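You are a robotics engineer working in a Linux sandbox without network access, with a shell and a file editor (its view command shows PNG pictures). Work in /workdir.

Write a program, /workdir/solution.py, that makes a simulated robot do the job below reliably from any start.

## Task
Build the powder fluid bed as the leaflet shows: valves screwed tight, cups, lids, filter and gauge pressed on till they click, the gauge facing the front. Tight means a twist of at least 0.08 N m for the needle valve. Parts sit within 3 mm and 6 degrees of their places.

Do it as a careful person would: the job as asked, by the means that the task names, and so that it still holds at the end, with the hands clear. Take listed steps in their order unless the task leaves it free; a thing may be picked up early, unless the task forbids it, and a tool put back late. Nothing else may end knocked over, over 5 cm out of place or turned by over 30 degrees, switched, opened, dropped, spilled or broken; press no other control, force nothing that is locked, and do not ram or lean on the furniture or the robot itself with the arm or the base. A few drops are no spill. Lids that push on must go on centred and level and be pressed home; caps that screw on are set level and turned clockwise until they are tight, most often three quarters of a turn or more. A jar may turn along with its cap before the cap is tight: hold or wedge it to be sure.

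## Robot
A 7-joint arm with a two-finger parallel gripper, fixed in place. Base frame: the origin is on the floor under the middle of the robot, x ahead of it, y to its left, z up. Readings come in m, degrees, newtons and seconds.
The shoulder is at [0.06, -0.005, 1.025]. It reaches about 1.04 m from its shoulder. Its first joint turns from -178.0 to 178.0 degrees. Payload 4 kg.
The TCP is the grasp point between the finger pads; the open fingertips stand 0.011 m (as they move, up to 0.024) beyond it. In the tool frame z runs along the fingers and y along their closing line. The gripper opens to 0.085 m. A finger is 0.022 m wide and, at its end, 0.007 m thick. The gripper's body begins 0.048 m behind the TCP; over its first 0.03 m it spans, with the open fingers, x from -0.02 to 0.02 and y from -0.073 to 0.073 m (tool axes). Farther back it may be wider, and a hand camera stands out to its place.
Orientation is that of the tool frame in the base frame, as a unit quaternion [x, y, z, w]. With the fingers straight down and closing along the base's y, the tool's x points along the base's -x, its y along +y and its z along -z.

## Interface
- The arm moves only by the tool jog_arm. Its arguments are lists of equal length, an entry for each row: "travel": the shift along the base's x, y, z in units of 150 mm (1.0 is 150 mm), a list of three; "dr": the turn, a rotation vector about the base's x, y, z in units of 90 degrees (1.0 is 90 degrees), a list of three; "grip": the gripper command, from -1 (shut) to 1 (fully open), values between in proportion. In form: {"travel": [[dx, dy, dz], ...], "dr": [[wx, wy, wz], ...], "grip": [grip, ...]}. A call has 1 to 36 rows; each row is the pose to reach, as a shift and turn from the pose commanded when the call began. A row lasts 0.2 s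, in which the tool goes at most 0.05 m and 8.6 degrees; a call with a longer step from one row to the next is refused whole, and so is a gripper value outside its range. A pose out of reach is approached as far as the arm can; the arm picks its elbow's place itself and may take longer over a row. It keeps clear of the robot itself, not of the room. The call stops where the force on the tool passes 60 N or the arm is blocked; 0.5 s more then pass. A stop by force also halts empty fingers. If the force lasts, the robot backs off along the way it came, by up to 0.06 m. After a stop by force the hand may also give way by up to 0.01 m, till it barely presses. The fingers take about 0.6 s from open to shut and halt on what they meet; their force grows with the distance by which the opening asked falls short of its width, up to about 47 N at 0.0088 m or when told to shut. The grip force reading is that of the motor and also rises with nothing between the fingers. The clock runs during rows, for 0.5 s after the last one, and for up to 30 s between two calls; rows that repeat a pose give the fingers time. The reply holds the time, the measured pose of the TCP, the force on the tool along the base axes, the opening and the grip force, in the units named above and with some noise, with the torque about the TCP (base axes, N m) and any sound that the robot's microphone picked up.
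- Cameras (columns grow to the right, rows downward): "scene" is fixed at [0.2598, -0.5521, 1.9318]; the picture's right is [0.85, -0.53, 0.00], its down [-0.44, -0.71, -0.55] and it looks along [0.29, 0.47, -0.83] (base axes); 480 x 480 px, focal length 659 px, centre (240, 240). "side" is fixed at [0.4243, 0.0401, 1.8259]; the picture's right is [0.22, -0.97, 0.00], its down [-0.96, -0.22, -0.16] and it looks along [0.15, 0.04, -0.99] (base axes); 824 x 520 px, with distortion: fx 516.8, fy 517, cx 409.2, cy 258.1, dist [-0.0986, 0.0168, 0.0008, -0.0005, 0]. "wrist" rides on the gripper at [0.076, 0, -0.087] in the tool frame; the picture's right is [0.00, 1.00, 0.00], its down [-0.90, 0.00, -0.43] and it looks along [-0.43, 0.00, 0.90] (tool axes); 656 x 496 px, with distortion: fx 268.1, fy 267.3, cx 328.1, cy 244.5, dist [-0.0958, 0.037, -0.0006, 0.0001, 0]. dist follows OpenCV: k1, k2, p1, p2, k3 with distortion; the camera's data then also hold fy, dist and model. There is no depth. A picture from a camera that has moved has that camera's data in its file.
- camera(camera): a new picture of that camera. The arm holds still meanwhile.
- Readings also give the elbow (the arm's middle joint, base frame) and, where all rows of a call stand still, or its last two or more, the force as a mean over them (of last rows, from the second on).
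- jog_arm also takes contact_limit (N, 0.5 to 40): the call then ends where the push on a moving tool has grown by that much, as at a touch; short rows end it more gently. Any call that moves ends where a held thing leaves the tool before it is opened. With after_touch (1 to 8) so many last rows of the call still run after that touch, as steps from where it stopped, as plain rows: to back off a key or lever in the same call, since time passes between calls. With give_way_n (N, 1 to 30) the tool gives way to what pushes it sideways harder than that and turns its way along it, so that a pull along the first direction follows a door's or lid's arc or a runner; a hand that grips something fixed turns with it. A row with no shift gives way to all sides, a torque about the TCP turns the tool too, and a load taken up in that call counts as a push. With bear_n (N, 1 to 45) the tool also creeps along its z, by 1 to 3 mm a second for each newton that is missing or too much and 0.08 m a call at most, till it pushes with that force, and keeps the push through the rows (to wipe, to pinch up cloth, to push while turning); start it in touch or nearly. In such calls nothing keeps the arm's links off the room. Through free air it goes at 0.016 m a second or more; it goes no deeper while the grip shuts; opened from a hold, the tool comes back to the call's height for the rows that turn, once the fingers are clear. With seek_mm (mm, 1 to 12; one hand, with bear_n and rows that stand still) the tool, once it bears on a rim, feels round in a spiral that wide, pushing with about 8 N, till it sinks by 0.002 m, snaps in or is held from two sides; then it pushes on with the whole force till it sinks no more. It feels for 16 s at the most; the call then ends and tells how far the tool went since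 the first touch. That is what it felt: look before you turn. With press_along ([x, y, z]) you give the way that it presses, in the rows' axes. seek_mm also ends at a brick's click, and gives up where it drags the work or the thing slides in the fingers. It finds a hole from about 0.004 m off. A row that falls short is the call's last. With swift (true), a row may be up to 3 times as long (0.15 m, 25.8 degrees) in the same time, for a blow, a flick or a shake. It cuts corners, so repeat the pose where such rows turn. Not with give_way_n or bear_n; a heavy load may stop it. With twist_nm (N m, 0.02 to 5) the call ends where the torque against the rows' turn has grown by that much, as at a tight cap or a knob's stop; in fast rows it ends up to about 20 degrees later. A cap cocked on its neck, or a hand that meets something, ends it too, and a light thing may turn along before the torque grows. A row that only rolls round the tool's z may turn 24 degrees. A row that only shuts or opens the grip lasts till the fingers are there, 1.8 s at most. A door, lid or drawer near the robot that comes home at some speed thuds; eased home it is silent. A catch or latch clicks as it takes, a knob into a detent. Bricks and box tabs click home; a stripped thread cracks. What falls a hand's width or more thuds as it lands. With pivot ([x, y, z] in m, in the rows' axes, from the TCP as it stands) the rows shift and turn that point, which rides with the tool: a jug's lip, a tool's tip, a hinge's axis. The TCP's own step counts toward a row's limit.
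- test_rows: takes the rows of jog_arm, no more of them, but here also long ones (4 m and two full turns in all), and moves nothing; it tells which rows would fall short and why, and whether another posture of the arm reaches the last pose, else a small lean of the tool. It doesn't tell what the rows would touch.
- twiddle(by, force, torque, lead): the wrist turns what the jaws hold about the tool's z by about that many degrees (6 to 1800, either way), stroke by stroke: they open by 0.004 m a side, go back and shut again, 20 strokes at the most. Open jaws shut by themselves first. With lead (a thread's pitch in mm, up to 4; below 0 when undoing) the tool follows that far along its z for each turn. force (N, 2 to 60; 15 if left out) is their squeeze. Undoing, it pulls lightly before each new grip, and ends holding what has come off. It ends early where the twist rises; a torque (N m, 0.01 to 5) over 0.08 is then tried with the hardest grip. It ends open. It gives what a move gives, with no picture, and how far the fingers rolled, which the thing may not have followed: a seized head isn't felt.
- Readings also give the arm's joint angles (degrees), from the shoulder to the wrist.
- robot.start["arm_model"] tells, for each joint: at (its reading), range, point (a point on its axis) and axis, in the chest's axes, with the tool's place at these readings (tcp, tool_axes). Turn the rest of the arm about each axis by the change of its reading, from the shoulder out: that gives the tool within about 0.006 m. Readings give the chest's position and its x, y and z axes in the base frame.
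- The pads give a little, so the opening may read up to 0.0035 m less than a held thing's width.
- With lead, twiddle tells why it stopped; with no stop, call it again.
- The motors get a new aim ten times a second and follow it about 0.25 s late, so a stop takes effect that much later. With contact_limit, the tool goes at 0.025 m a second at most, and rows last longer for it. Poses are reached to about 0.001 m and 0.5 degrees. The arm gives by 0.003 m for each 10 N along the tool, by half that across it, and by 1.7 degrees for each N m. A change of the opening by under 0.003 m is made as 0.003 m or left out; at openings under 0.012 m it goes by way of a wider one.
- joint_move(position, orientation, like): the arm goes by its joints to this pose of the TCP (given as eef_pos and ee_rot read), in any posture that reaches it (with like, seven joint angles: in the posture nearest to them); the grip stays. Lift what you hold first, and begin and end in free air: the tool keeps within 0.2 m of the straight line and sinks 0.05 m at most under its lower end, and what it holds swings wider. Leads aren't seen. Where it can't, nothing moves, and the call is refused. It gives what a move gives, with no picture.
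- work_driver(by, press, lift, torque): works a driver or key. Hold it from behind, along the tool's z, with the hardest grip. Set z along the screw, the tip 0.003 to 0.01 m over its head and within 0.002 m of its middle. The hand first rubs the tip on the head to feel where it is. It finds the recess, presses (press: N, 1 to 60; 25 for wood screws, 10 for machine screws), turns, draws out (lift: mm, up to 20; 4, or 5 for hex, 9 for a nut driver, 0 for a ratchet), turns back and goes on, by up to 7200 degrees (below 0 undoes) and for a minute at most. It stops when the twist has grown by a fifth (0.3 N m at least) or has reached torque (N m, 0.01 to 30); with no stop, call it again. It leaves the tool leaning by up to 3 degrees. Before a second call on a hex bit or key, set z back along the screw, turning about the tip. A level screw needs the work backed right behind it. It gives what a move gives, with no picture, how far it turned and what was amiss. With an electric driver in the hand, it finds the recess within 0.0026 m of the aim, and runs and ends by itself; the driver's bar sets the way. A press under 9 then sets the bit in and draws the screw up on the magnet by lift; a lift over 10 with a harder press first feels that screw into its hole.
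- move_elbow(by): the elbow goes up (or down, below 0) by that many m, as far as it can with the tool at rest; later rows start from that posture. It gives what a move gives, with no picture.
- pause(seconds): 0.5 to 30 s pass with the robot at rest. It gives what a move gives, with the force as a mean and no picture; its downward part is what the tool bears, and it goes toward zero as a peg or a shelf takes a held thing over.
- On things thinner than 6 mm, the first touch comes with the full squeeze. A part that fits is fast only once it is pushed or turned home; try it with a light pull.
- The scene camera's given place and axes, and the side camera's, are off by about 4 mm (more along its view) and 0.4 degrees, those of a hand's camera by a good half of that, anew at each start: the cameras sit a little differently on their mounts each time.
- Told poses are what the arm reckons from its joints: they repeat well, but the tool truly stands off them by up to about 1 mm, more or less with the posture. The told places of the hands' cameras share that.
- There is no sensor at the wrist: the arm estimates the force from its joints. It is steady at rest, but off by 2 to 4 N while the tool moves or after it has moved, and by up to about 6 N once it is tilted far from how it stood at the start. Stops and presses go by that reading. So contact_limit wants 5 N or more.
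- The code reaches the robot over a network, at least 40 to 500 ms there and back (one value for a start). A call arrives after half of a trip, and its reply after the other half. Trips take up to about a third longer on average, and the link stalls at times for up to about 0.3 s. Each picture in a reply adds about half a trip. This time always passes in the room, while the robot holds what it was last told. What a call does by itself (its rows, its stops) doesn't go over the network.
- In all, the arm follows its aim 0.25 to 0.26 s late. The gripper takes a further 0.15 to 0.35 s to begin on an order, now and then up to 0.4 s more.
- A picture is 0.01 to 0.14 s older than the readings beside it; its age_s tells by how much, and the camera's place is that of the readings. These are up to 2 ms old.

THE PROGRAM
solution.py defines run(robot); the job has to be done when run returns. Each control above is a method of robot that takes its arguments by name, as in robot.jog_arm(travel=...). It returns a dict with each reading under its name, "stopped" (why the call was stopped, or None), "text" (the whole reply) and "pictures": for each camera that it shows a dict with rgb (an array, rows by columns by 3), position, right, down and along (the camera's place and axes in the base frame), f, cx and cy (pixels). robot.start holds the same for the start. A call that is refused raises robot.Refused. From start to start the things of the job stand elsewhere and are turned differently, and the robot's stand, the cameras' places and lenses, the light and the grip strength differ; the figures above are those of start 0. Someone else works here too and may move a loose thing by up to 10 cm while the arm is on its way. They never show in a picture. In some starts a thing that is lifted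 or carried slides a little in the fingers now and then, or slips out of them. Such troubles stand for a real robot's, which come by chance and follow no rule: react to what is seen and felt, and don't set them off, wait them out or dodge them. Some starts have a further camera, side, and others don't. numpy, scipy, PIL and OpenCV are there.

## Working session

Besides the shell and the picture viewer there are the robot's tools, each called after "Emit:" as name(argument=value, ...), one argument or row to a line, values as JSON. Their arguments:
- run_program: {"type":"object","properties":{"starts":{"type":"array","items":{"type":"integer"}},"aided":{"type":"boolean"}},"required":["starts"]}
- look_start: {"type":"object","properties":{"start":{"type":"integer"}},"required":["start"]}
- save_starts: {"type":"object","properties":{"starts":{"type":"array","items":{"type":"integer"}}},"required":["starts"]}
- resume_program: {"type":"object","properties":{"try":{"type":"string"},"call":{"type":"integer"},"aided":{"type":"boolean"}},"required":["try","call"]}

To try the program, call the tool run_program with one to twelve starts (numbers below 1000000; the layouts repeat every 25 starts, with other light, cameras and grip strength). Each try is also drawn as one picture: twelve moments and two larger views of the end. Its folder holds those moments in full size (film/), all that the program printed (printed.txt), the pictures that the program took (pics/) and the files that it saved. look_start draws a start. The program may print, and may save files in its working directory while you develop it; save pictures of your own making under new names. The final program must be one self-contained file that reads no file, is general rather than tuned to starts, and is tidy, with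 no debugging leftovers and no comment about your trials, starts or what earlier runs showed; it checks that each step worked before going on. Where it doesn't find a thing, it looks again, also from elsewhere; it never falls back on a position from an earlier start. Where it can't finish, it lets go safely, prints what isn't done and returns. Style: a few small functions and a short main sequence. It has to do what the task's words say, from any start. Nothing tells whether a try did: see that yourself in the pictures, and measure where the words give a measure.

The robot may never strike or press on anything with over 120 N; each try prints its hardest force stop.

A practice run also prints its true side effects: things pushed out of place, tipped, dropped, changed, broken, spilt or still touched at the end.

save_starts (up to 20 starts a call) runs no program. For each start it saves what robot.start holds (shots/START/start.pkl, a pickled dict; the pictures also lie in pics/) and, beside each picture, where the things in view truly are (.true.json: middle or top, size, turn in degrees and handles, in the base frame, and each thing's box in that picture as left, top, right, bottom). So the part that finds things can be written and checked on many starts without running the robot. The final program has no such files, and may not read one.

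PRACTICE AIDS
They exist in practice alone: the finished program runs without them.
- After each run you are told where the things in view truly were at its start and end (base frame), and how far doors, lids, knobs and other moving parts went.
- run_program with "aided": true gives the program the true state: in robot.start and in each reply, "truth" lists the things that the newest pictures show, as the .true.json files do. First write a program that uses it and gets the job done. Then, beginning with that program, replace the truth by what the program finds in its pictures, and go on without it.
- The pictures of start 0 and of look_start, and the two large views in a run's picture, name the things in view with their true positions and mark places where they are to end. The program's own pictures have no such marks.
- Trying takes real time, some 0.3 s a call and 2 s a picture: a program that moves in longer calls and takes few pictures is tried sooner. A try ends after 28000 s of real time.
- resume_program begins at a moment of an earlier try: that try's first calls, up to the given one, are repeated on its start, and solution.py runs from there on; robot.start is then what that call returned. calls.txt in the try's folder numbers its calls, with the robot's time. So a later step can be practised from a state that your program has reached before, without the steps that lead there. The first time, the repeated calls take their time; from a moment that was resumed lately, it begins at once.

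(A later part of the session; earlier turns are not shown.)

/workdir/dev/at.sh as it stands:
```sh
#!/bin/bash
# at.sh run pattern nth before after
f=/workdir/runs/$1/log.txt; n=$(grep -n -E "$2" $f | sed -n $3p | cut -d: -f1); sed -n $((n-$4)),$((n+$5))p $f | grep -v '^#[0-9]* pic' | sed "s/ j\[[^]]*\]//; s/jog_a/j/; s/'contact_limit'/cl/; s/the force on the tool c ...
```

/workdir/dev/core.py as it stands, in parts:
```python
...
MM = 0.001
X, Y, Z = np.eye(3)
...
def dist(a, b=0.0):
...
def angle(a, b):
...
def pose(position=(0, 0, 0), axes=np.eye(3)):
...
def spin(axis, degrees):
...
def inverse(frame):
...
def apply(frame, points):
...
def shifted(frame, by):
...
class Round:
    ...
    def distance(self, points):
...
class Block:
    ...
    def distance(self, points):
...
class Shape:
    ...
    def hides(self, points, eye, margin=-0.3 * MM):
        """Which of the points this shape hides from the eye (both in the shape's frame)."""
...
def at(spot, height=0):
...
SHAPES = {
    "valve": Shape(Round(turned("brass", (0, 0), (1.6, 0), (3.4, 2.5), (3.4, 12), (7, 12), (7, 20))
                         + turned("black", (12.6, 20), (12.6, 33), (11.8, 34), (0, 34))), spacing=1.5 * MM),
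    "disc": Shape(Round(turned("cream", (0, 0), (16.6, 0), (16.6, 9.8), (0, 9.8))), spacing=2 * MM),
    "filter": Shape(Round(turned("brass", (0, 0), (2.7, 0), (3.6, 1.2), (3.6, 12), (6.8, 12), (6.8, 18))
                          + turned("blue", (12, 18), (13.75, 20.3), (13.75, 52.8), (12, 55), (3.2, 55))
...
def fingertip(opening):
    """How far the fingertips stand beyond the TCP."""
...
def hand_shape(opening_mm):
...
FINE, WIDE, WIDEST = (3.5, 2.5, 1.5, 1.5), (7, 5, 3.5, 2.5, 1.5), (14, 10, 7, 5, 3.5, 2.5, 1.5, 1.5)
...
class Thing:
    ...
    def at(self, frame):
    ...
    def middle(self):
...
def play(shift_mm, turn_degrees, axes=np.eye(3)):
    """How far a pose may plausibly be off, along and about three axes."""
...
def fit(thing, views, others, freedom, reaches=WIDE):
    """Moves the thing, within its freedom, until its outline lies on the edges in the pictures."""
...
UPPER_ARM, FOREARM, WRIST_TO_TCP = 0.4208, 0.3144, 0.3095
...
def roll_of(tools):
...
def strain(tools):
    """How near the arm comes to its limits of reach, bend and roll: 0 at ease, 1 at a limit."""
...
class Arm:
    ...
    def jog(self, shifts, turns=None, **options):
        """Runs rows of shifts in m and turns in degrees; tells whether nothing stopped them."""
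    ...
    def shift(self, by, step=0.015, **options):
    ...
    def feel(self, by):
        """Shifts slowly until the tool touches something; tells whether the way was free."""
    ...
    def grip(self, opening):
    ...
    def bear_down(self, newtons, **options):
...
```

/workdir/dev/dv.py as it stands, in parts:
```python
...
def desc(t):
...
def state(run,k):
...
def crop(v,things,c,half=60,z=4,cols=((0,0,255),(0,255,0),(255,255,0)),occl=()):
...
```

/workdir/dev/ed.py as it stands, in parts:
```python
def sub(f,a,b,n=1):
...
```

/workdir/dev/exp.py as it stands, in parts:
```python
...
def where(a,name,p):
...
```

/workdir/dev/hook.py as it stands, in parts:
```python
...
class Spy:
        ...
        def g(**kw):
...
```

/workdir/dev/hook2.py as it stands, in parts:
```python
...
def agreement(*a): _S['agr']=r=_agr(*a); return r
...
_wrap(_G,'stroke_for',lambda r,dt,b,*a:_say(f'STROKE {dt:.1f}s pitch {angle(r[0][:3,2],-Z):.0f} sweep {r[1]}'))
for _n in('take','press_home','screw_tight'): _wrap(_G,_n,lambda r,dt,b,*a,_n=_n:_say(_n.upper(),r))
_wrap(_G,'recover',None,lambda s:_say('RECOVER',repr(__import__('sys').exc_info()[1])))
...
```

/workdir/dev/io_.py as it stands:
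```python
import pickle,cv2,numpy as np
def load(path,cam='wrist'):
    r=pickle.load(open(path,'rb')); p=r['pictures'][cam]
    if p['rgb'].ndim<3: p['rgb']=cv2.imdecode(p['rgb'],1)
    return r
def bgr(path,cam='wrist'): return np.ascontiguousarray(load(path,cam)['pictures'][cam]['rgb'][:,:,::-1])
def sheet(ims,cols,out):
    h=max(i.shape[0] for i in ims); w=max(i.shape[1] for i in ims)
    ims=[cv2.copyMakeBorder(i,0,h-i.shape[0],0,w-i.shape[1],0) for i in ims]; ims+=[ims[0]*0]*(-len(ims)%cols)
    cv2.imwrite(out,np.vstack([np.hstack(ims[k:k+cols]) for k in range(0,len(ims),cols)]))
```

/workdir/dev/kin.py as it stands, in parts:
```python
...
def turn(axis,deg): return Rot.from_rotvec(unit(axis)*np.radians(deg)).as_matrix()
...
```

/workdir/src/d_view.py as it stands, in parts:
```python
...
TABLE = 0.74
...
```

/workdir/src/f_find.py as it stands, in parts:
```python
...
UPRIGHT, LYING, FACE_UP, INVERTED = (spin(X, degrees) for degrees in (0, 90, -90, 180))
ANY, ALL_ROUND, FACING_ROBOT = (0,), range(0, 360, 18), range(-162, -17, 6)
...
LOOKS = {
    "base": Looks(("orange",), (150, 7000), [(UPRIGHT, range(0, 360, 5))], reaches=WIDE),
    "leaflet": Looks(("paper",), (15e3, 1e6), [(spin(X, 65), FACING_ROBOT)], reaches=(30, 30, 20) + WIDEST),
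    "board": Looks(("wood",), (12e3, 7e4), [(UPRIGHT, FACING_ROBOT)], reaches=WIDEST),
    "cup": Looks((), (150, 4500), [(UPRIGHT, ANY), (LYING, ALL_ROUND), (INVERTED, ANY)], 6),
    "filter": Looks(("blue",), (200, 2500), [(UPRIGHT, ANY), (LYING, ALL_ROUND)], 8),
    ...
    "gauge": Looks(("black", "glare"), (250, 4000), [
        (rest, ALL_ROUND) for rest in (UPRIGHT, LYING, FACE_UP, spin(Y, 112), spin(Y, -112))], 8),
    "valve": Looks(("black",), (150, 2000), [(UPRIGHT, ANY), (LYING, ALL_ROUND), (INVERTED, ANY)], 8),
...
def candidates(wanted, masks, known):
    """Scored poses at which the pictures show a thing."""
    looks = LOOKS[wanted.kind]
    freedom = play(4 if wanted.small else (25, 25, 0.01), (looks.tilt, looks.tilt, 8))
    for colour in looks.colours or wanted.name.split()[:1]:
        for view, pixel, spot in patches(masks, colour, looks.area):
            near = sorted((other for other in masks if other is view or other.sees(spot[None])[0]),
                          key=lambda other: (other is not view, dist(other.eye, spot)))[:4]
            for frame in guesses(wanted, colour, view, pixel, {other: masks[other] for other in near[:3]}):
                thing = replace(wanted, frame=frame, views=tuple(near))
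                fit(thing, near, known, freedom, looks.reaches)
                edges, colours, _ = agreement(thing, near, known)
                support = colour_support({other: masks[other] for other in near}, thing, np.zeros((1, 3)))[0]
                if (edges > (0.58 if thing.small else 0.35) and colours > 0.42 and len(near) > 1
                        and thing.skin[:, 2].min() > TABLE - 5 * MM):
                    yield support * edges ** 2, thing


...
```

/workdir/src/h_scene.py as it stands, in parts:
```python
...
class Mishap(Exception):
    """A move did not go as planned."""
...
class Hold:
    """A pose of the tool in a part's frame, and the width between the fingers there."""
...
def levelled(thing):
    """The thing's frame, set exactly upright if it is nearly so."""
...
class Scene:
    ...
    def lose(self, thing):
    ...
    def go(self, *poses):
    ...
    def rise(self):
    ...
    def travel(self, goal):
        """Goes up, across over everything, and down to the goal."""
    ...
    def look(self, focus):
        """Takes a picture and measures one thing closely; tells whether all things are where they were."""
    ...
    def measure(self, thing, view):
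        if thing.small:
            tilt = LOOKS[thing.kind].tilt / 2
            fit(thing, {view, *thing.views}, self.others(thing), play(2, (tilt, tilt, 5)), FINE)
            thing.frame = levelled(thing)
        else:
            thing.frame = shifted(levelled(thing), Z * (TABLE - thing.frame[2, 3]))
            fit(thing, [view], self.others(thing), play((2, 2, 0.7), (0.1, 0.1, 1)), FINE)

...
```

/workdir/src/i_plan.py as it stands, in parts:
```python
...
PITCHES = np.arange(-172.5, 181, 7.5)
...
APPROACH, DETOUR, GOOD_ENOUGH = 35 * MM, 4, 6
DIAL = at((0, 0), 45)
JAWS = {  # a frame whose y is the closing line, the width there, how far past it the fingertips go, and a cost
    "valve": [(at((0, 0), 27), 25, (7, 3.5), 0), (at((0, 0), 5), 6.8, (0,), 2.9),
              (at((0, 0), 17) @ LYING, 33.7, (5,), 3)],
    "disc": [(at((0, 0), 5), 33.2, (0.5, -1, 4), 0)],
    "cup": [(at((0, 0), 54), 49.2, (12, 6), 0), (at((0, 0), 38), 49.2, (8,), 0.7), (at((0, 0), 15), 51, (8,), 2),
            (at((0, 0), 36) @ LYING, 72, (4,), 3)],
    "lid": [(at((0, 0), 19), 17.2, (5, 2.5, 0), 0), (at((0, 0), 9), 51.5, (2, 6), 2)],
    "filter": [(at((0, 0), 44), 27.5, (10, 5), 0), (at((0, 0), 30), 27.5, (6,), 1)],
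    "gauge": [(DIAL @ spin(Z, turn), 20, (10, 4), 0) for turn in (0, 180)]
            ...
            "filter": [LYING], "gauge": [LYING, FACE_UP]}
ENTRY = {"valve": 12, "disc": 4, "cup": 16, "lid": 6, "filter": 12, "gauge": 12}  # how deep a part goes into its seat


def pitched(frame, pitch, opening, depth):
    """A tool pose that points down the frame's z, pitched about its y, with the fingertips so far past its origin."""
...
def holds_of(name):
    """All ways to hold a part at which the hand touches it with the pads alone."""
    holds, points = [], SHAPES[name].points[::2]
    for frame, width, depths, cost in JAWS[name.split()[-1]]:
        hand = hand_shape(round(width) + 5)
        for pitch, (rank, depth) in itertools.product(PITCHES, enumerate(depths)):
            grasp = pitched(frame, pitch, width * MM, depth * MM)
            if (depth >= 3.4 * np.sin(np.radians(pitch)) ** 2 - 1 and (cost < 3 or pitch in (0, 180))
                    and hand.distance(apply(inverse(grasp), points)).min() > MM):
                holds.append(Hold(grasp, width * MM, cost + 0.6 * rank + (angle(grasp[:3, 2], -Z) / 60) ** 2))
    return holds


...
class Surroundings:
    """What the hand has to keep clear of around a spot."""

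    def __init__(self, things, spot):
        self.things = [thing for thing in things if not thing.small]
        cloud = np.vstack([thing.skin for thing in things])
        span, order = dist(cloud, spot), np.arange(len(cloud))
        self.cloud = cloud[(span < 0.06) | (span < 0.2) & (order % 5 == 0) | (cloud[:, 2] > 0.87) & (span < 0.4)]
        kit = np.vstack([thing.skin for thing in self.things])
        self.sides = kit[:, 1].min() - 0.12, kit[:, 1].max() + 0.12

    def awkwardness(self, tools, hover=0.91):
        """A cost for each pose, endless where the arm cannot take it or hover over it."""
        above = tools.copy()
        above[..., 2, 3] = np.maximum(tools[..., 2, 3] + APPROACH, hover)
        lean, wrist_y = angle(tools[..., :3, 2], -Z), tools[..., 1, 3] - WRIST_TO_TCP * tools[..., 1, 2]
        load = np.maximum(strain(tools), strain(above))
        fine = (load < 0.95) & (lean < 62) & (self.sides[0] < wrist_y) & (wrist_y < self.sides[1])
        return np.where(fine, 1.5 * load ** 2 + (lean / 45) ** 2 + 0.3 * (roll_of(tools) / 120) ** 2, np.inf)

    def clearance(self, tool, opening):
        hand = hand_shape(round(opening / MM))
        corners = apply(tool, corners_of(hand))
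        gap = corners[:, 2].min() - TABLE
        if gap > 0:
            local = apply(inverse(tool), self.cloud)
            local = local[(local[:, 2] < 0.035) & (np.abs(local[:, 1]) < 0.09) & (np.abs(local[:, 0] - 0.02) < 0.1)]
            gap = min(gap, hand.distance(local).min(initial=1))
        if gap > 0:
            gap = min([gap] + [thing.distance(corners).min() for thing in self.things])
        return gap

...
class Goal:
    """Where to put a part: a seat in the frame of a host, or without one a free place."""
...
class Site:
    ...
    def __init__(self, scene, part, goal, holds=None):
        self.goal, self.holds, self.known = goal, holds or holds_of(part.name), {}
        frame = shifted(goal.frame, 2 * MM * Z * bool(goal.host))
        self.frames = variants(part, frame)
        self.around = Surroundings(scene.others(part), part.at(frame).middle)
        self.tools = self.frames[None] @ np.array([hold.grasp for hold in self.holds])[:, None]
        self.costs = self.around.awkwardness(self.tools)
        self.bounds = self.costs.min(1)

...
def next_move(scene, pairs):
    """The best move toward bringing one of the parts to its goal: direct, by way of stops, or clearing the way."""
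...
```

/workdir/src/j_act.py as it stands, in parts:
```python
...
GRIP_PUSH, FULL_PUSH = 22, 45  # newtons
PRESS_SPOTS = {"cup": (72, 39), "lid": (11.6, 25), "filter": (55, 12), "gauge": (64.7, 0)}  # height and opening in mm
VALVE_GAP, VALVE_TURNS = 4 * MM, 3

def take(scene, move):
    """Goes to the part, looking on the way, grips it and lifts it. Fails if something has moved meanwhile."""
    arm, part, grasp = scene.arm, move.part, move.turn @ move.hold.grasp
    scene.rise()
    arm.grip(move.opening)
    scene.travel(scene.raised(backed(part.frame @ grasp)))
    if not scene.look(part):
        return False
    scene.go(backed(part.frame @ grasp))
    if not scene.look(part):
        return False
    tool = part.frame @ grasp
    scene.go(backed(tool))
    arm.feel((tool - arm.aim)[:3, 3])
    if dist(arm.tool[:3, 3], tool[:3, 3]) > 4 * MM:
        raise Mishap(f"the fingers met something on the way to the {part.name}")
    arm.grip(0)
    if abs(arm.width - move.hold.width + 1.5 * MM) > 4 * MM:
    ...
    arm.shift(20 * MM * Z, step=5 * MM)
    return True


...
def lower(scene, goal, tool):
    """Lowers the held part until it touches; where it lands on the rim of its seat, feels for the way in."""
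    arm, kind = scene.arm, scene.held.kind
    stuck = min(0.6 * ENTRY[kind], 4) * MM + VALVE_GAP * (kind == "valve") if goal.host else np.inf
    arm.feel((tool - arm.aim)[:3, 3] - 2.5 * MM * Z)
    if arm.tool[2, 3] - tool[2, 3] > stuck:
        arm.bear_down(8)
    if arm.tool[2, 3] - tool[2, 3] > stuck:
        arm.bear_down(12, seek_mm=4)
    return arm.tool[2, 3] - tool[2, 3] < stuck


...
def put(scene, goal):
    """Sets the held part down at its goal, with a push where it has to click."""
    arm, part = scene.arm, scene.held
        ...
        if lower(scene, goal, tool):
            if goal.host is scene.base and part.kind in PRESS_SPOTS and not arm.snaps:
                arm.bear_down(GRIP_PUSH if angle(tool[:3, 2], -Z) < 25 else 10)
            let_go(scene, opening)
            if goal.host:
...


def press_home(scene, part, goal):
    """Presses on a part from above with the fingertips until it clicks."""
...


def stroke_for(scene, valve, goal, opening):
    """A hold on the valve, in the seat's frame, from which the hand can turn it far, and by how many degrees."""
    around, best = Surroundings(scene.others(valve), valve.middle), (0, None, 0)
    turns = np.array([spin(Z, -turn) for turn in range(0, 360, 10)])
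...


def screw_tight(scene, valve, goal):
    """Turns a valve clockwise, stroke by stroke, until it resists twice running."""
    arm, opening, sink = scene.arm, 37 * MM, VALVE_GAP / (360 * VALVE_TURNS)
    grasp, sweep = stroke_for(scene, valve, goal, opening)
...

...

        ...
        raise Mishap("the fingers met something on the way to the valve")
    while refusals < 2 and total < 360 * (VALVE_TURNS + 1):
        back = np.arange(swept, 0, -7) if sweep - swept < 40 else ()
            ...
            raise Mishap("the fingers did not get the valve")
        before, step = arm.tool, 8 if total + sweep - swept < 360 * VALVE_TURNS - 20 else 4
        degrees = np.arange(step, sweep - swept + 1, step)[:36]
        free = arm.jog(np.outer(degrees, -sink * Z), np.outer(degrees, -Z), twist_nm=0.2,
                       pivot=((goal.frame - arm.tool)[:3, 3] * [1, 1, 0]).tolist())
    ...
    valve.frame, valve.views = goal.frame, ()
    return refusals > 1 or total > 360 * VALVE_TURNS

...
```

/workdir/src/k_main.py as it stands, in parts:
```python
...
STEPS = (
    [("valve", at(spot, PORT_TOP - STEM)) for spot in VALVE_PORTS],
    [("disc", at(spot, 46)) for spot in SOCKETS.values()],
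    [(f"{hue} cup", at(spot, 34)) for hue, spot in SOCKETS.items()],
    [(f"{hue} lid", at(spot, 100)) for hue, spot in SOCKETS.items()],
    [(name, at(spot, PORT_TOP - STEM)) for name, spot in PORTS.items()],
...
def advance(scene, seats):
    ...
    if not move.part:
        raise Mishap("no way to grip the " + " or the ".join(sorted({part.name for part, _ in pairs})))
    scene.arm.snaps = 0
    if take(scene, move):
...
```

```bash
cd /workdir; dev/at.sh 014_start25 RECOVER 2 14 26;  grep -n -E "gauge" runs/014_start26/log.txt | grep -v track | cut -c1-200 | head -30
```

```text
#465 j3 t1113 p[785.4,172.7,843.2] F[2.9,-0.3,1.8] Tz-0.31 w40.1  
  hold gauge shift(tool) [-0.3, -0.0, -0.1] rot [-0.1, -0.2, 0.1] [0.75, 0.6, 0.95] err[0.8, -1.0, -0.9] tilt 0/2
  look True 0.6s base [672.7, 111.3, 803.0] err[0.7, -0.8, -0.1] tilt 0/0
#467 j1 t1115 p[786.0,172.7,838.6] F[3.1,-0.6,2.2] Tz-0.25 w40.1  
#468 j5 t1117 p[785.5,172.5,831.3] F[2.2,1.3,1.5] Tz-0.38 w40.1 {cl: 6} ['stopped in row 5: touch
#469 j10 t1120 p[785.3,172.8,823.0] F[1.9,-0.5,7.9] Tz-0.45 w40.1 {'bear_n': 8, 'give_way_n': 3} 
LOWER gauge True gap [-0.5, -0.2, 0.9] lean 61 roll 89
#470 j10 t1123 p[785.4,172.8,822.8] F[1.0,-0.4,9.1] Tz-0.49 w40.1 {'bear_n': 10, 'give_way_n': 3} 
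#471 j2 t1125 p[785.3,172.9,821.9] F[3.3,0.5,3.7] Tz-0.41 w56.4  
#472 j5 t1127 p[767.6,197.4,834.6] F[3.9,-0.1,0.6] Tz-0.39 w56.4  
  look True 0.9s gauge [797.6, 156.6, 798.5] err[1.6, -1.4, -1.5] tilt 0/0
#474 j24 t1134 p[817.4,162.7,936.5] F[3.0,-0.1,2.8] Tz0.01 w56.4  ['out of reach, approached as far as the arm can: row 22 (row 22: joint ']
RECOVER Mishap('the arm was stopped on its way')
#475 j5 t1136 p[806.5,165.6,952.7] F[1.9,0.5,1.7] Tz-0.12 w56.4  
#476 j1 t1138 p[806.6,165.7,952.7] F[1.9,0.6,1.6] Tz-0.13 w56.4  
#477 joint0 t1148 p[520.1,-0.6,1050.3] F[0.5,-0.9,1.9] Tz-0.12 w56.4  
#478 j15 t1152 p[833.2,152.7,946.8] F[1.3,-0.1,0.8] Tz0.09 w56.4  
#480 j12 t1156 p[833.2,152.2,947.9] F[1.0,0.8,1.8] Tz-0.04 w56.4  
#482 j12 t1160 p[833.7,152.2,947.0] F[1.8,0.0,1.3] Tz0.04 w56.4  
SEARCH 0s mount [-0.6 -0.7  2.7]
    leaflet [949.7, 174.0, 873.0] [0.73, 0.76, 0.61] err[-31.3, -6.0, -0.0] tilt 65/0
SITS True gauge [0.0, 0.7, 0.4] 0
#484 j1 t1162 p[833.6,152.1,947.7] F[1.8,-0.1,1.5] Tz0.05 w56.4  
#485 j2 t1165 p[833.5,152.1,947.7] F[1.7,-0.1,1.6] Tz0.04 w0.0  
#486 j12 t1168 p[801.6,158.2,883.7] F[1.0,0.0,2.3] Tz0.06 w0.0  
  look True 0.5s base [672.6, 111.2, 802.9] err[0.6, -0.8, -0.2] tilt 0/0
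#488 j1 t1170 p[801.8,158.0,863.6] F[1.3,-0.8,1.8] Tz0.08 w0.0  
#489 j4 t1172 p[801.8,157.7,858.3] F[1.5,-1.4,1.1] Tz0.14 w0.0 {cl: 6} ['stopped in row 4: touch
#490 j10 t1175 p[802.6,157.9,857.0] F[-1.3,-1.6,19.5] Tz0.11 w0.0 {'bear_n': 20, 'give_way_n': 3} ['heard: snap']
#491 j6 t1178 p[799.4,157.4,874.0] F[1.8,-0.4,1.4] Tz-0.1 w4.1  
PRESS_HOME True
ATTACH gauge
PLAN 1.1s cost inf
RECOVER Mishap('no way to grip the filter')
#492 j5 t1181 p[794.3,157.1,893.1] F[2.3,-0.8,0.7] Tz0.02 w4.1  

33:    gauge [678.8, -430.9, 787.6] [0.87, 0.78, 1.0] err[-0.2, 0.1, 0.6] tilt 0/0
598:PLAN 0.1s cost 3.7 gauge [678.8, -430.9, 787.6] pitch 33 w39 open 55 holdcost 2.6 -> base [741.0, 75.0, 767.0] tilt 0
603:  look True 0.2s gauge [678.8, -427.9, 787.7] err[-0.2, 4.1, 0.7] tilt 11/0
606:  look True 0.2s gauge [678.6, -428.6, 786.4] err[-0.4, 3.4, -0.6] tilt 11/0
614:  hold gauge shift(tool) [-0.2, -0.4, -0.6] rot [0.0, 0.3, -0.3] [0.81, 0.99, 0.98] err[-1.5, 3.3, -1.4] tilt 0/12
618:  hold gauge shift(tool) [-1.5, -0.2, 2.5] rot [-0.0, 3.0, -0.1] [0.83, 1.0, 0.94] err[-2.5, 1.8, -3.8] tilt 3/12
624:LOWER gauge True gap [-0.3, -8.8, -3.8] lean 32 roll 23
630:  look False 0.8s gauge NONE 
638:    gauge NONE  
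660:    gauge [654.5, -174.1, 749.4] [0.82, 0.97, 0.09] err[-161.5, -265.1, -5.6] tilt 88/68
662:RECOVER Mishap('no way to grip the gauge')
667:RECOVER Mishap('no way to grip the gauge')
672:RECOVER Mishap('no way to grip the gauge')
677:RECOVER Mishap('no way to grip the gauge')
682:RECOVER Mishap('no way to grip the gauge')
687:RECOVER Mishap('no way to grip the gauge')
```

```bash
cd /workdir; dev/at.sh 014_start26 "PLAN.*gauge" 1 0 34; cat > /tmp/t.py <<'E'
import sys; sys.path.insert(0,'/workdir/dev')
from dv import *
import re
L=open('/workdir/runs/014_start26/log.txt').read().splitlines()
ks=[int(l.split()[-1]) for l in L[597:631] if ' pic ' in l]; print(ks)
ims=[]
for k in ks:
    v,sc=state('014_start26',k); g=[t for t in sc.things if t.name=='gauge'][0]
    c=g.middle if g.frame is not None else np.array([.741,.075,.79])
    ims.append(crop(v,[g] if g.frame is not None else [],c,half=105,z=2))
while len(ims)%3: ims.append(ims[0]*0)
cv2.imwrite('/workdir/v/a.png',np.vstack([np.hstack(ims[i:i+3]) for i in range(0,len(ims),3)]))
E
python3 /tmp/t.py
```

```text
PLAN 0.1s cost 3.7 gauge [678.8, -430.9, 787.6] pitch 33 w39 open 55 holdcost 2.6 -> base [741.0, 75.0, 767.0] tilt 0
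#403 j2 t798 p[658.2,77.3,907.8] F[1.2,0.6,-0.8] Tz-0.09 w44.1  
#404 j2 t800 p[658.5,77.3,907.0] F[1.0,0.3,-0.8] Tz-0.17 w56.1  
#405 j19 t804 p[665.1,-405.8,919.1] F[0.4,-2.4,0.5] Tz0.08 w56.1  
  look True 0.2s gauge [678.8, -427.9, 787.7] err[-0.2, 4.1, 0.7] tilt 11/0
#407 j2 t806 p[666.2,-414.5,849.0] F[1.2,0.7,1.0] Tz-0.15 w56.1  
  look True 0.2s gauge [678.6, -428.6, 786.4] err[-0.4, 3.4, -0.6] tilt 11/0
#409 j1 t807 p[665.5,-414.6,846.9] F[1.9,-0.9,1.4] Tz-0.18 w56.1  
#410 j9 t810 p[674.2,-425.7,815.3] F[1.8,0.2,0.0] Tz-0.06 w56.1 {cl: 6} 
#411 j2 t812 p[673.7,-425.4,815.3] F[2.1,-0.1,-0.8] Tz0.0 w39.6  
#412 j5 t814 p[673.5,-425.4,834.7] F[0.6,-2.2,-0.4] Tz0.09 w39.6  
TAKE True
#413 j22 t819 p[736.9,84.9,943.1] F[2.5,-2.1,-0.9] Tz0.0 w39.6  
  hold gauge shift(tool) [-0.2, -0.4, -0.6] rot [0.0, 0.3, -0.3] [0.81, 0.99, 0.98] err[-1.5, 3.3, -1.4] tilt 0/12
  look True 0.9s base [695.1, -49.4, 803.6] err[-0.9, 1.6, 0.5] tilt 0/0
#415 j3 t822 p[737.8,84.4,847.2] F[2.8,-1.6,0.1] Tz-0.3 w39.6  
  hold gauge shift(tool) [-1.5, -0.2, 2.5] rot [-0.0, 3.0, -0.1] [0.83, 1.0, 0.94] err[-2.5, 1.8, -3.8] tilt 3/12
  look True 0.9s base [695.0, -49.1, 803.9] err[-1.0, 1.9, 0.8] tilt 0/0
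#417 j1 t824 p[740.3,84.7,846.4] F[1.5,-2.7,-0.6] Tz-0.25 w39.6  
#418 j5 t826 p[739.7,84.6,836.4] F[1.6,-1.6,0.4] Tz-0.2 w39.6 {cl: 6} ['stopped in row 5: touch
#419 j10 t829 p[739.8,84.9,836.3] F[-0.1,-1.7,6.7] Tz-0.23 w39.6 {'bear_n': 8, 'give_way_n': 3} 
#420 j10 t836 p[739.6,76.1,825.7] F[1.8,-2.1,0.3] Tz-0.1 w39.6 {'bear_n': 12, 'seek_mm': 4} ['the tool went since the first touch: [-0.0002, -0.0087, -0.0108]', 'stopped 
LOWER gauge True gap [-0.3, -8.8, -3.8] lean 32 roll 23
#421 j10 t838 p[740.8,76.5,825.6] F[0.4,-2.2,8.8] Tz0.01 w39.6 {'bear_n': 10, 'give_way_n': 3} 
#422 j2 t841 p[740.8,76.3,825.1] F[1.9,-3.2,0.9] Tz-0.12 w55.5  
#423 j6 t843 p[733.6,94.3,848.3] F[1.8,-1.0,-1.6] Tz-0.25 w55.5  
   track gauge [740.9, 75.4, 799.3] moved inf agr [0.26, 0.33, 1.0] 
  look False 0.8s gauge NONE 
#425 j18 t848 p[720.1,72.1,978.9] F[0.6,1.1,0.0] Tz-0.03 w55.5  

[85, 86, 87, 88, 89]
```

View /workdir/v/a.png

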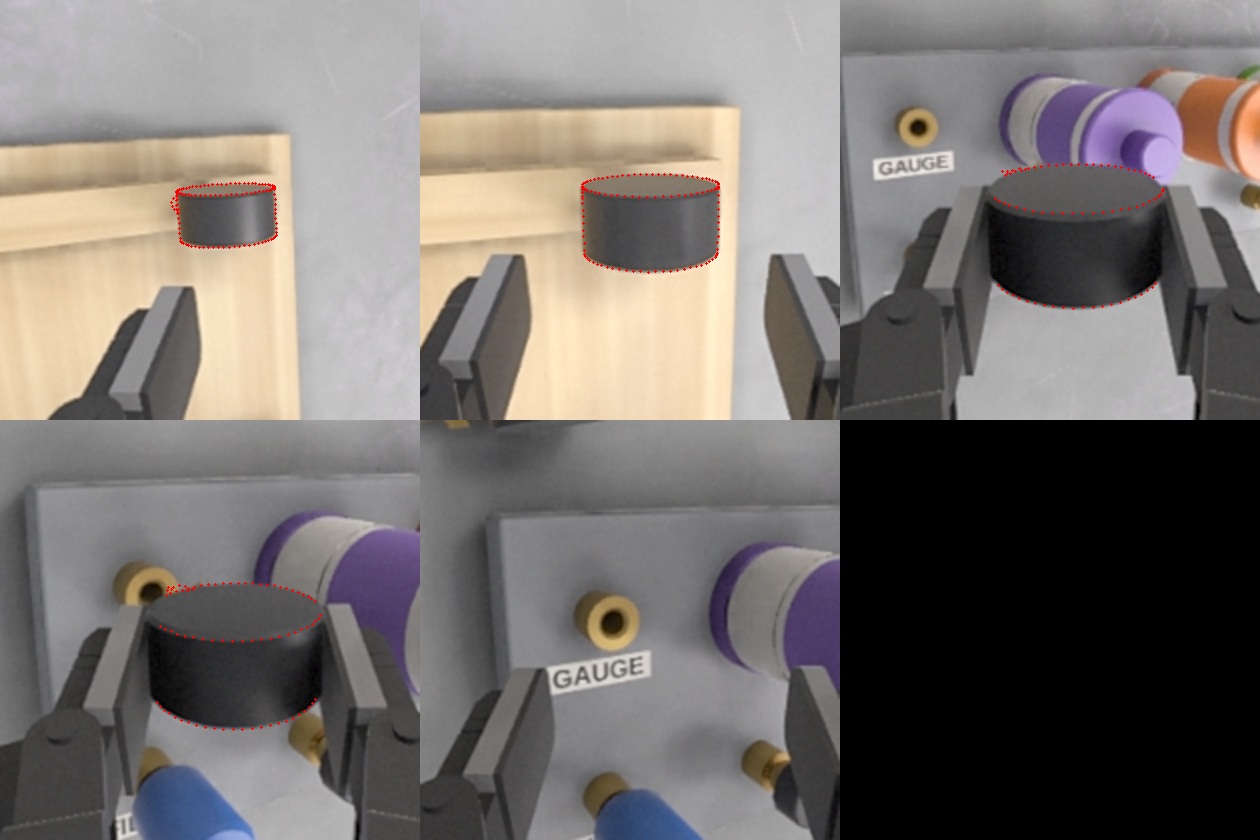

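```bash
cd /workdir; cat >> dev/dv.py <<'E'
def laststate(run):
    return max(int(f[-7:-4]) for f in glob.glob(f'/workdir/runs/{run}/s[0-9][0-9][0-9].pkl'))
def bestviews(run,c,n=3,upto=999,frm=0):
    "numbers of the pictures that show the point c from nearest"
    out=[]
    for f in sorted(glob.glob(f'/workdir/runs/{run}/p[0-9][0-9][0-9].pkl')):
        k=int(f[-7:-4]); p=pickle.load(open(f,'rb'))['pictures']['wrist']; d=np.array(c)-p['position']; z=d@p['along']
        if frm<=k<=upto and z>0 and abs(d@p['right']/z)<.9 and -.75<d@p['down']/z<.15: out.append((dist(d),k,np.array(p['position'])))
    ch=[]
    for d,k,e in sorted(out,key=lambda o:o[0]):
        if all(dist(e,o[1])>.06 for o in ch): ch.append((k,e))
    return [k for k,_ in ch[:n]]
def show(ims,cols=3):
    ims=list(ims)
    while len(ims)%cols: ims.append(ims[0]*0)
    cv2.imwrite('/workdir/v/a.png',np.vstack([np.hstack(ims[i:i+cols]) for i in range(0,len(ims),cols)]))
E
cat > /tmp/t.py <<'E'
import sys; sys.path.insert(0,'/workdir/dev')
from dv import *
ims=[]
for run,name,c in (('014_start25','filter',[.715,-.154,.766]),('014_start31','valve',[.48,-.316,.765]),('014_start26','gauge',[.816,.091,.755])):
    K=laststate(run); _,sc=state(run,K); t=min((t for t in sc.things if t.name==name),key=lambda t:dist(t.middle,c)); print(desc(t))
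    for k in bestviews(run,c,3,frm=89 if name=='gauge' else 0):
        v,_=state(run,k); z=3 if dist(v.eye,c)<.25 else 5; ims.append(crop(v,[t],np.array(c),half=210//z,z=z)); print(k)
show(ims)
E
python3 /tmp/t.py
```

```text
filter      [ 715.2 -154.5  766.4] tilt 90 yaw 13
76
81
14
valve       [ 479.4 -315.6  764.6] tilt 87 yaw 162
14
5
6
gauge       [ 654.5 -174.1  749.4] tilt 88 yaw 174
89
91
90
```

View /workdir/v/a.png

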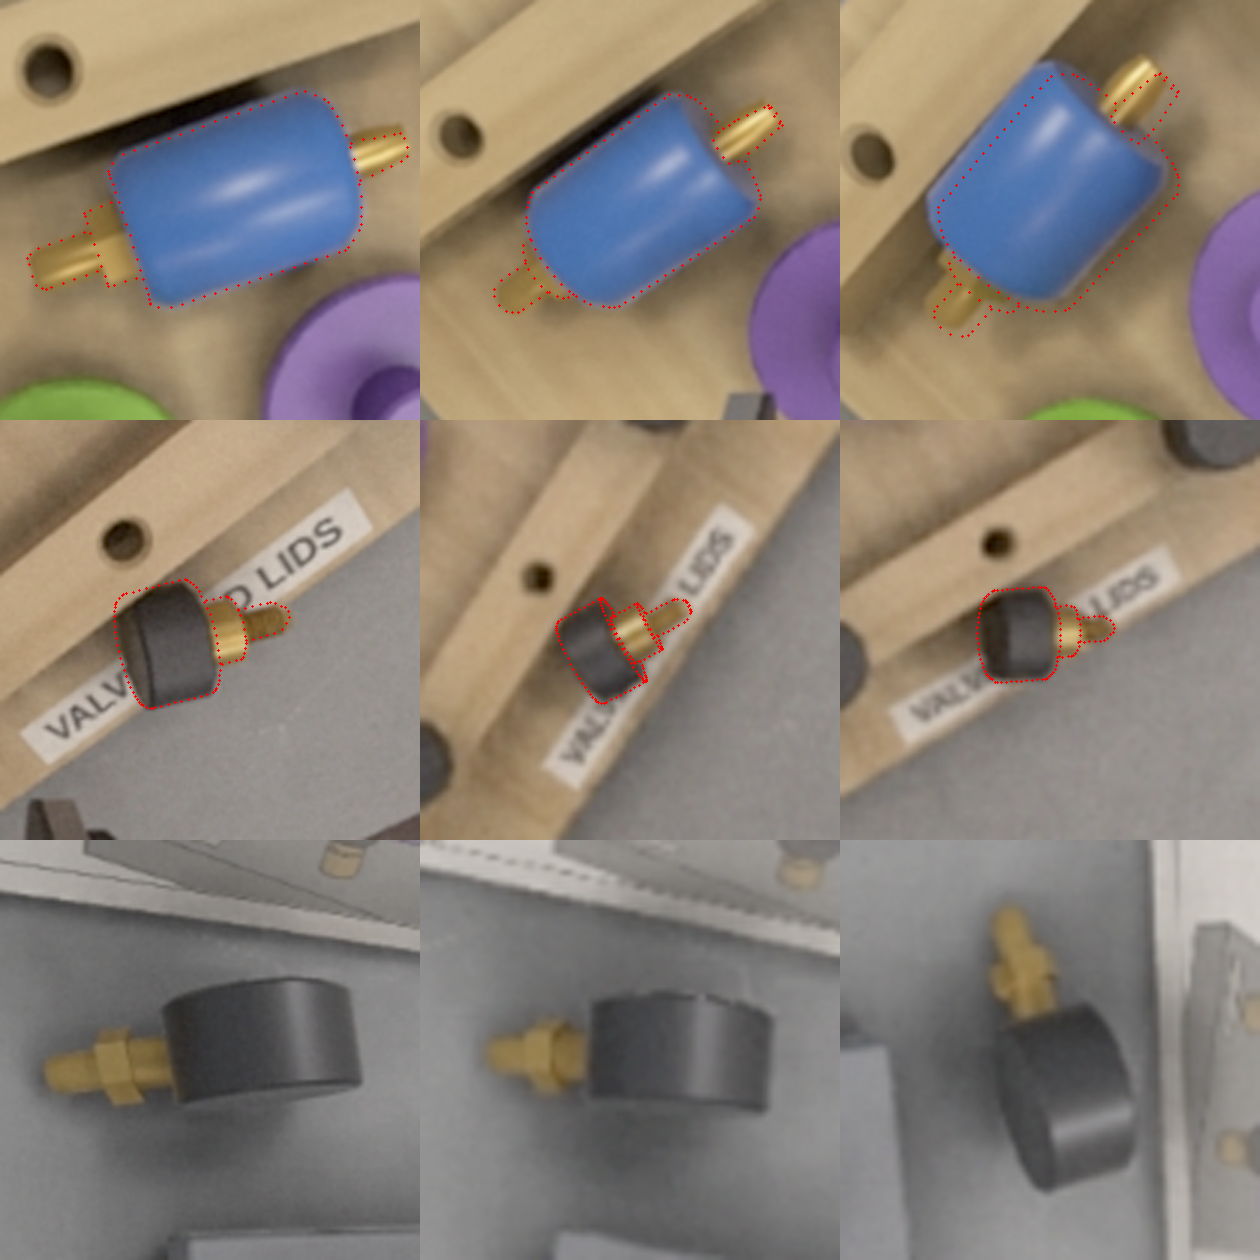

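```bash
cd /workdir; grep -h "gauge \[" runs/014_start27/log.txt | head -3; cat > /tmp/e.py <<'E'
import sys; sys.path.insert(0,'/workdir/dev')
from ed import sub
# find
sub('src/f_find.py','''        (rest, ALL_ROUND) for rest in (UPRIGHT, LYING, FACE_UP, spin(Y, 112), spin(Y, -112))], 8),''','''        (rest, ALL_ROUND) for rest in (UPRIGHT, LYING, FACE_UP, spin(Y, 68), spin(Y, -68), spin(Y, 100), spin(Y, -100))], 8),''')
sub('src/f_find.py','''                edges, colours, _ = agreement(thing, near, known)''','''                edges, colours, sight = agreement(thing, near, known)''')
sub('src/f_find.py','''and colours > 0.42 and len(near) > 1''','''and colours > 0.42 and sight > 0.25 and len(near) > 1''')
# measure
sub('src/h_scene.py','''            tilt = LOOKS[thing.kind].tilt / 2
            fit(thing, {view, *thing.views}, self.others(thing), play(2, (tilt, tilt, 5)), FINE)
            thing.frame = levelled(thing)
''','''            views, others, tilted = {view, *thing.views}, self.others(thing), thing.at(thing.frame)
            for trial, tilt in ((thing, 0.01), (tilted, LOOKS[thing.kind].tilt / 2)):
                fit(trial, views, others, play(2, (tilt, tilt, 5)), FINE)
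            if agreement(tilted, views, others)[0] > agreement(thing, views, others)[0] + 0.05:
                thing.frame = levelled(tilted)
''')
# plan
sub('src/i_plan.py','''    "valve": [(at((0, 0), 27), 25, (7, 3.5), 0), (at((0, 0), 5), 6.8, (0,), 2.9),
              (at((0, 0), 17) @ LYING, 33.7, (5,), 3)],
    "disc": [(at((0, 0), 5), 33.2, (0.5, -1, 4), 0)],''','''    "valve": [(at((0, 0), 27), 25, (7, 3.5), 0), (at((0, 0), 7.5), 13.5, (4,), 2.5), (at((0, 0), 17) @ LYING, 33.7, (5,), 3)],
    "disc": [(at((0, 0), 5), 33.2, (2.2,), 0), (at((0, 0), 5), 33.2, (0.7, 4), 2)],''')
sub('src/i_plan.py','''(at((0, 0), 30), 27.5, (6,), 1)],''','''(at((0, 0), 30), 27.5, (6,), 1),
               (at((0, 0), 33.5) @ LYING, 67, (5,), 3)],''')
sub('src/i_plan.py','''ENTRY = {"valve": 12, "disc": 4, "cup": 16, "lid": 6, "filter": 12, "gauge": 12}  # how deep a part goes into its seat
''','''ENTRY = {"valve": 12, "disc": 4, "cup": 16, "lid": 6, "filter": 12, "gauge": 12}  # how deep a part goes into its seat
SHORTFALL = {"valve": 4, "disc": 4.5}  # how far over its seat it may be let go, if more than 2 mm
''')
sub('src/i_plan.py','''    holds, points = [], SHAPES[name].points[::2]
    for frame, width, depths, cost in JAWS[name.split()[-1]]:
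        hand = hand_shape(round(width) + 5)
        for pitch, (rank, depth) in itertools.product(PITCHES, enumerate(depths)):
            grasp = pitched(frame, pitch, width * MM, depth * MM)
            if (depth >= 3.4 * np.sin(np.radians(pitch)) ** 2 - 1 and (cost < 3 or pitch in (0, 180))
                    and hand.distance(apply(inverse(grasp), points)).min() > MM):
                holds.append(Hold(grasp, width * MM, cost + 0.6 * rank + (angle(grasp[:3, 2], -Z) / 60) ** 2))
    return holds
''','''    holds, shape = [], SHAPES[name]
    for frame, width, depths, cost in JAWS[name.split()[-1]]:
        for pitch, (rank, depth) in itertools.product(PITCHES if cost < 3 else (0, 180), enumerate(depths)):
            grasp = pitched(frame, pitch, width * MM, depth * MM)
            local = apply(inverse(grasp), shape.points)
            on_pads = (np.abs(local[:, 0]) < 10 * MM) & (local[:, 2] < fingertip(width * MM) - MM)
            if (depth >= 3.4 * np.sin(np.radians(pitch)) ** 2 - 1 and np.any(local[on_pads, 1] > (width / 2 - 1) * MM)
                    and hand_shape(round(width) + 5).distance(local[::2]).min() > MM):
                blind = name == "gauge" and shape.hides(-2 * MM * Z[None], apply(grasp, HAND_CAMERA), 2 * MM)[0]
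                holds.append(Hold(grasp, width * MM, cost + 0.6 * rank + 2 * blind + (angle(grasp[:3, 2], -Z) / 60) ** 2))
    return holds
''')
sub('src/i_plan.py','''DIAL = at((0, 0), 45)
''','''DIAL, HAND_CAMERA = at((0, 0), 45), (0.076, 0, -0.087)
''')
sub('src/i_plan.py','''    """What the hand has to keep clear of around a spot."""

    def __init__(self, things, spot):
        self.things = [thing for thing in things if not thing.small]
        cloud = np.vstack([thing.skin for thing in things])
        span, order = dist(cloud, spot), np.arange(len(cloud))
        self.cloud = cloud[(span < 0.06) | (span < 0.2) & (order % 5 == 0) | (cloud[:, 2] > 0.87) & (span < 0.4)]
        kit = np.vstack([thing.skin for thing in self.things])
        self.sides = kit[:, 1].min() - 0.12, kit[:, 1].max() + 0.12
''','''    """What the hand has to keep clear of around a part. Walls may stand a little way left and right of the kit."""

    def __init__(self, things, part):
        self.things = [thing for thing in things if not thing.small]
        cloud = np.vstack([thing.skin for thing in things])
        span, order = dist(cloud, part.middle), np.arange(len(cloud))
        self.cloud = cloud[(span < 0.06) | (span < 0.2) & (order % 5 == 0) | (cloud[:, 2] > 0.87) & (span < 0.4)]
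        kit = np.concatenate([thing.skin[:, 1] for thing in self.things])
        room = np.r_[kit - 0.14, kit + 0.14, part.skin[:, 1]]
        self.walls = room.min(), room.max()
''')
sub('src/i_plan.py','''        lean, wrist_y = angle(tools[..., :3, 2], -Z), tools[..., 1, 3] - WRIST_TO_TCP * tools[..., 1, 2]
        load = np.maximum(strain(tools), strain(above))
        fine = (load < 0.95) & (lean < 62) & (self.sides[0] < wrist_y) & (wrist_y < self.sides[1])
        return np.where(fine, 1.5''','''        lean, load = angle(tools[..., :3, 2], -Z), np.maximum(strain(tools), strain(above))
        return np.where((load < 0.95) & (lean < 62), 1.5''')
sub('src/i_plan.py','''        gap = corners[:, 2].min() - TABLE
''','''        gap = min(corners[:, 2].min() - TABLE, corners[:, 1].min() - self.walls[0], self.walls[1] - corners[:, 1].max())
''')
sub('src/i_plan.py','''        frame = shifted(goal.frame, 2 * MM * Z * bool(goal.host))''','''        frame = shifted(goal.frame, SHORTFALL.get(part.kind, 2) * MM * Z * (goal.host is scene.base))''')
sub('src/i_plan.py','Surroundings(scene.others(part), part.at(frame).middle)','Surroundings(scene.others(part), part.at(frame))')
# act
sub('src/j_act.py','''    """Lowers the held part until it touches; where it lands on the rim of its seat, feels for the way in."""
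    arm, kind = scene.arm, scene.held.kind
    stuck = min(0.6 * ENTRY[kind], 4) * MM + VALVE_GAP * (kind == "valve") if goal.host else np.inf
    arm.feel((tool - arm.aim)[:3, 3] - 2.5 * MM * Z)
    if arm.tool[2, 3] - tool[2, 3] > stuck:
        arm.bear_down(8)
    if arm.tool[2, 3] - tool[2, 3] > stuck:
        arm.bear_down(12, seek_mm=4)
    return arm.tool[2, 3] - tool[2, 3] < stuck
''','''    """Lowers the held part until it touches, feels for the way in where it lands on the rim of its seat, and pushes
    where it has to click. Tells whether it went in."""
    arm, kind = scene.arm, scene.held.kind
    arm.feel((tool - arm.aim)[:3, 3] - 2.5 * MM * Z)
    if not goal.host or kind == "disc":
        return True
    stuck = tool[2, 3] + 4 * MM + VALVE_GAP * (kind == "valve")
    if arm.tool[2, 3] > stuck:
        arm.bear_down(8)
    if arm.tool[2, 3] > stuck:
        arm.bear_down(12, seek_mm=4)
    if arm.tool[2, 3] < stuck and goal.host is scene.base and kind in PRESS_SPOTS and not arm.snaps:
        arm.bear_down(GRIP_PUSH if angle(tool[:3, 2], -Z) < 25 else 10)
    return arm.snaps > 0 or stuck - 9 * MM < arm.tool[2, 3] < stuck and dist((arm.tool - tool)[:2, 3]) < 6 * MM
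''')
sub('src/j_act.py','''    """Sets the held part down at its goal, with a push where it has to click."""''','''    """Sets the held part down at its goal, and looks how it sits."""''')
sub('src/j_act.py','''            if goal.host is scene.base and part.kind in PRESS_SPOTS and not arm.snaps:
                arm.bear_down(GRIP_PUSH if angle(tool[:3, 2], -Z) < 25 else 10)
''','')
s=open('/workdir/src/j_act.py').read()
a=s.index('def press_home'); b=s.index('def stroke_for')
s=s[:a]+'''def touch(scene, part, spot, opening):
    """Sets the fingertips on a spot at the top of a part. Fails if something has moved meanwhile."""
    tips = [pitched(np.eye(4), pitch, opening, 0) @ pose(11 * MM * X * np.sign(pitch)) for pitch in PITCHES[15:32]]
    tips = np.array([spin(Z, turn) @ tip for turn in range(0, 360, 15) for tip in tips])
    around = Surroundings(scene.others(part), part)
    costs = around.awkwardness(spot.frame @ tips, hover=0.89) + angle(tips[:, :3, 2], -Z) / 15
    tip = next((tips[k] for k in np.argsort(costs)
                if np.isfinite(costs[k]) and around.clearance(spot.frame @ tips[k], opening) > 3 * MM), None)
    if tip is None:
        raise Mishap(f"the hand cannot get at the {part.name}")
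    scene.rise()
    scene.arm.grip(opening)
    scene.travel(shifted(spot.frame @ tip, 25 * MM * Z))
    if not scene.look(spot.host):
        return False
    scene.go(shifted(spot.frame @ tip, 8 * MM * Z))
    scene.arm.feel(-12 * MM * Z)
    return True


def lift_off(arm):
    arm.opening += 3 * MM
    arm.shift(APPROACH * Z, step=7 * MM)


def press_home(scene, part, goal):
    """Presses on a part from above with the fingertips until it clicks."""
    arm, (height, opening) = scene.arm, np.array(PRESS_SPOTS[part.kind]) * MM
    if touch(scene, part, Goal(goal.host, goal.seat @ pose(height * Z)), opening):
        for newtons in (20, 32, FULL_PUSH):
            if not arm.snaps:
                arm.bear_down(newtons)
        if not arm.snaps:
            arm.shift(-3 * MM * Z, step=0.5 * MM)
        lift_off(arm)
    return arm.snaps > 0


def drag(scene, part):
    """Draws a part that cannot be gripped a little way into the open, with the fingertips on its top."""
    skin, others = part.skin, scene.others(part)
    upper, top = skin[skin[:, 2] > part.middle[2] - 3 * MM][::5], skin[skin[:, 2] > skin[:, 2].max() - MM]

    def merit(way):
        room = min(other.distance(upper + share * way).min() for other in others for share in (0.4, 0.8))
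        return min(room, 8 * MM) - 0.1 * dist(part.middle + way, [0.62, 0, TABLE])

    way = max((apply(spin(Z, turn), 22 * MM * X) for turn in range(0, 360, 15)), key=merit)
    spot = top[dist(top, top.mean(0) - way / 5).argmin()] - way / 5
    if touch(scene, part, Goal(None, pose(spot)), 0):
        scene.arm.shift(way, step=2 * MM, bear_n=6, press_along=[0, 0, -1])
        lift_off(scene.arm)
        scene.lose(part)


'''+s[b:]
open('/workdir/src/j_act.py','w').write(s)
sub('src/j_act.py','Surroundings(scene.others(valve), valve.middle)','Surroundings(scene.others(valve), valve)')
sub('src/j_act.py','''    """Turns a valve clockwise, stroke by stroke, until it resists twice running."""
    arm, opening, sink = scene.arm, 37 * MM, VALVE_GAP / (360 * VALVE_TURNS)''','''    """Turns a valve clockwise, stroke by stroke, through all of its thread and until it resists stroke after stroke."""
    arm, opening, sink = scene.arm, 37 * MM, VALVE_GAP / THREAD''')
sub('src/j_act.py','''    while refusals < 2 and total < 360 * (VALVE_TURNS + 1):''','''    while refusals < (3 if total > THREAD + 45 else 10) and total < THREAD + 360:''')
sub('src/j_act.py','''        before, step = arm.tool, 8 if total + sweep - swept < 360 * VALVE_TURNS - 20 else 4
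        degrees = np.arange(step, sweep - swept + 1, step)[:36]
        free = arm.jog(np.outer(degrees, -sink * Z), np.outer(degrees, -Z), twist_nm=0.2,''','''        loose = THREAD - 45 - total
        before, (step, most, twist) = arm.tool, (8, loose, 0.45) if loose > 20 else (4, 144, 0.2)
        degrees = np.arange(step, min(sweep - swept, most) + 1, step)
        free = arm.jog(np.outer(degrees, -sink * Z), np.outer(degrees, -Z), twist_nm=twist,''')
sub('src/j_act.py','''    return refusals > 1 or total > 360 * VALVE_TURNS''','''    return True''')
sub('src/j_act.py','VALVE_GAP, VALVE_TURNS = 4 * MM, 3','VALVE_GAP, THREAD = 4 * MM, 1080  # a valve is screwed in by so many m and degrees')
sub('src/k_main.py','''        raise Mishap("no way to grip the " + " or the ".join(sorted({part.name for part, _ in pairs})))
''','''        return drag(scene, pairs[0][0])
''')
sub('dev/hook2.py',"for _n in('take','press_home','screw_tight')","for _n in('take','press_home','screw_tight','drag')")
E
python3 /tmp/e.py; python3 build.py dev/hook.py dev/hook2.py; cat >> dev/dv.py <<'E'
def mv(m): return f'cost {m.cost:.1f} '+(f'{m.part.name} pitch {angle(m.hold.grasp[:3,2],-Z):.0f} w{m.hold.width*1000:.0f} open {m.opening*1000:.0f} holdcost {m.hold.cost:.1f} lean {angle((m.part.frame@m.turn@m.hold.grasp)[:3,2],-Z):.0f} -> {m.goal.host and m.goal.host.name} {(m.goal.frame[:3,3]*1000).round().tolist()} tilt {angle(m.goal.frame[:3,2],Z):.0f}' if m.part else '')
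def plan(sc,name,near=None,k=0):
    ps=[t for t in sc.things if t.name==name and t.frame is not None]
    if near is not None: ps=[min(ps,key=lambda t:dist(t.middle,near))]
    seat=[s for st in STEPS for n,s in st if n==name][k]; t=time.time(); m=next_move(sc,[(p,Goal(sc.base,seat)) for p in ps]); print(f'{time.time()-t:.1f}s',mv(m)); return m
E
cat > /tmp/t.py <<'E'
import sys; sys.path.insert(0,'/workdir/dev')
from dv import *
print({n:len(holds_of(n)) for n in ('valve','disc','green cup','green lid','filter','gauge')})
for run,name,c,k in (('014_start25','filter',None,0),('014_start31','valve',None,2),('014_start32','disc',None,2),('013_start18','orange cup',None,0)):
    _,sc=state(run,laststate(run)); plan(sc,name,c,k)
E
python3 /tmp/t.py
```

```text
    gauge [712.5, -402.7, 785.0] [0.89, 0.73, 1.0] err[0.5, -0.7, 1.0] tilt 0/0
   track gauge [712.5, -402.7, 785.0] moved 2.2 agr [0.56, 0.71, 1.0] err[0.5, -0.7, 1.0] tilt 0/0
PLAN 0.1s cost 4.4 gauge [712.5, -402.7, 785.0] pitch 37 w39 open 55 holdcost 2.7 -> base [505.0, 8.0, 766.0] tilt 0
{'valve': 111, 'disc': 114, 'green cup': 180, 'green lid': 105, 'filter': 146, 'gauge': 734}
1.8s cost 14.1 filter pitch 90 w67 open 83 holdcost 5.2 lean 15 -> None [526.0, 289.0, 754.0] tilt 90
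0.1s cost 0.0 valve pitch 0 w25 open 41 holdcost 0.0 lean 0 -> base [454.0, 43.0, 766.0] tilt 0
0.8s cost 3.1 disc pitch 0 w33 open 49 holdcost 0.0 lean 0 -> base [747.0, -59.0, 786.0] tilt 0
1.2s cost inf 
```

```bash
cd /workdir; cat > /tmp/t.py <<'E'
import sys; sys.path.insert(0,'/workdir/dev')
from dv import *
import core
_,sc=state('014_start31',laststate('014_start31')); m=plan(sc,'valve',[.48,-.316,.765],2)
_,sc=state('013_start18',laststate('013_start18'))
class A:
    def grip(s,o): pass
sc.arm=A(); sc.rise=lambda:0
def tr(t): print(t.round(3),angle(t[:3,2],-Z),roll_of(t),strain(t)); raise SystemExit
sc.travel=tr
p=[t for t in sc.things if t.name=='orange cup'][0]; print(desc(p),p.frame[:3,2]); drag(sc,p)
E
python3 /tmp/t.py
```

```text
2.2s cost 16.9 valve pitch 98 w14 open 30 holdcost 5.1 lean 32 -> None [627.0, -110.0, 753.0] tilt 90
orange cup  [773.3 619.1 764.6] tilt 92 yaw -99 [-0.98770227  0.15312753 -0.03156231]
[[ 0.354  0.707  0.612  0.787]
 [ 0.354 -0.707  0.612  0.613]
 [ 0.866  0.    -0.5    0.837]
 [ 0.     0.     0.     1.   ]] 59.99999999999997 -6.790891792627984 0.2813694683360926
```

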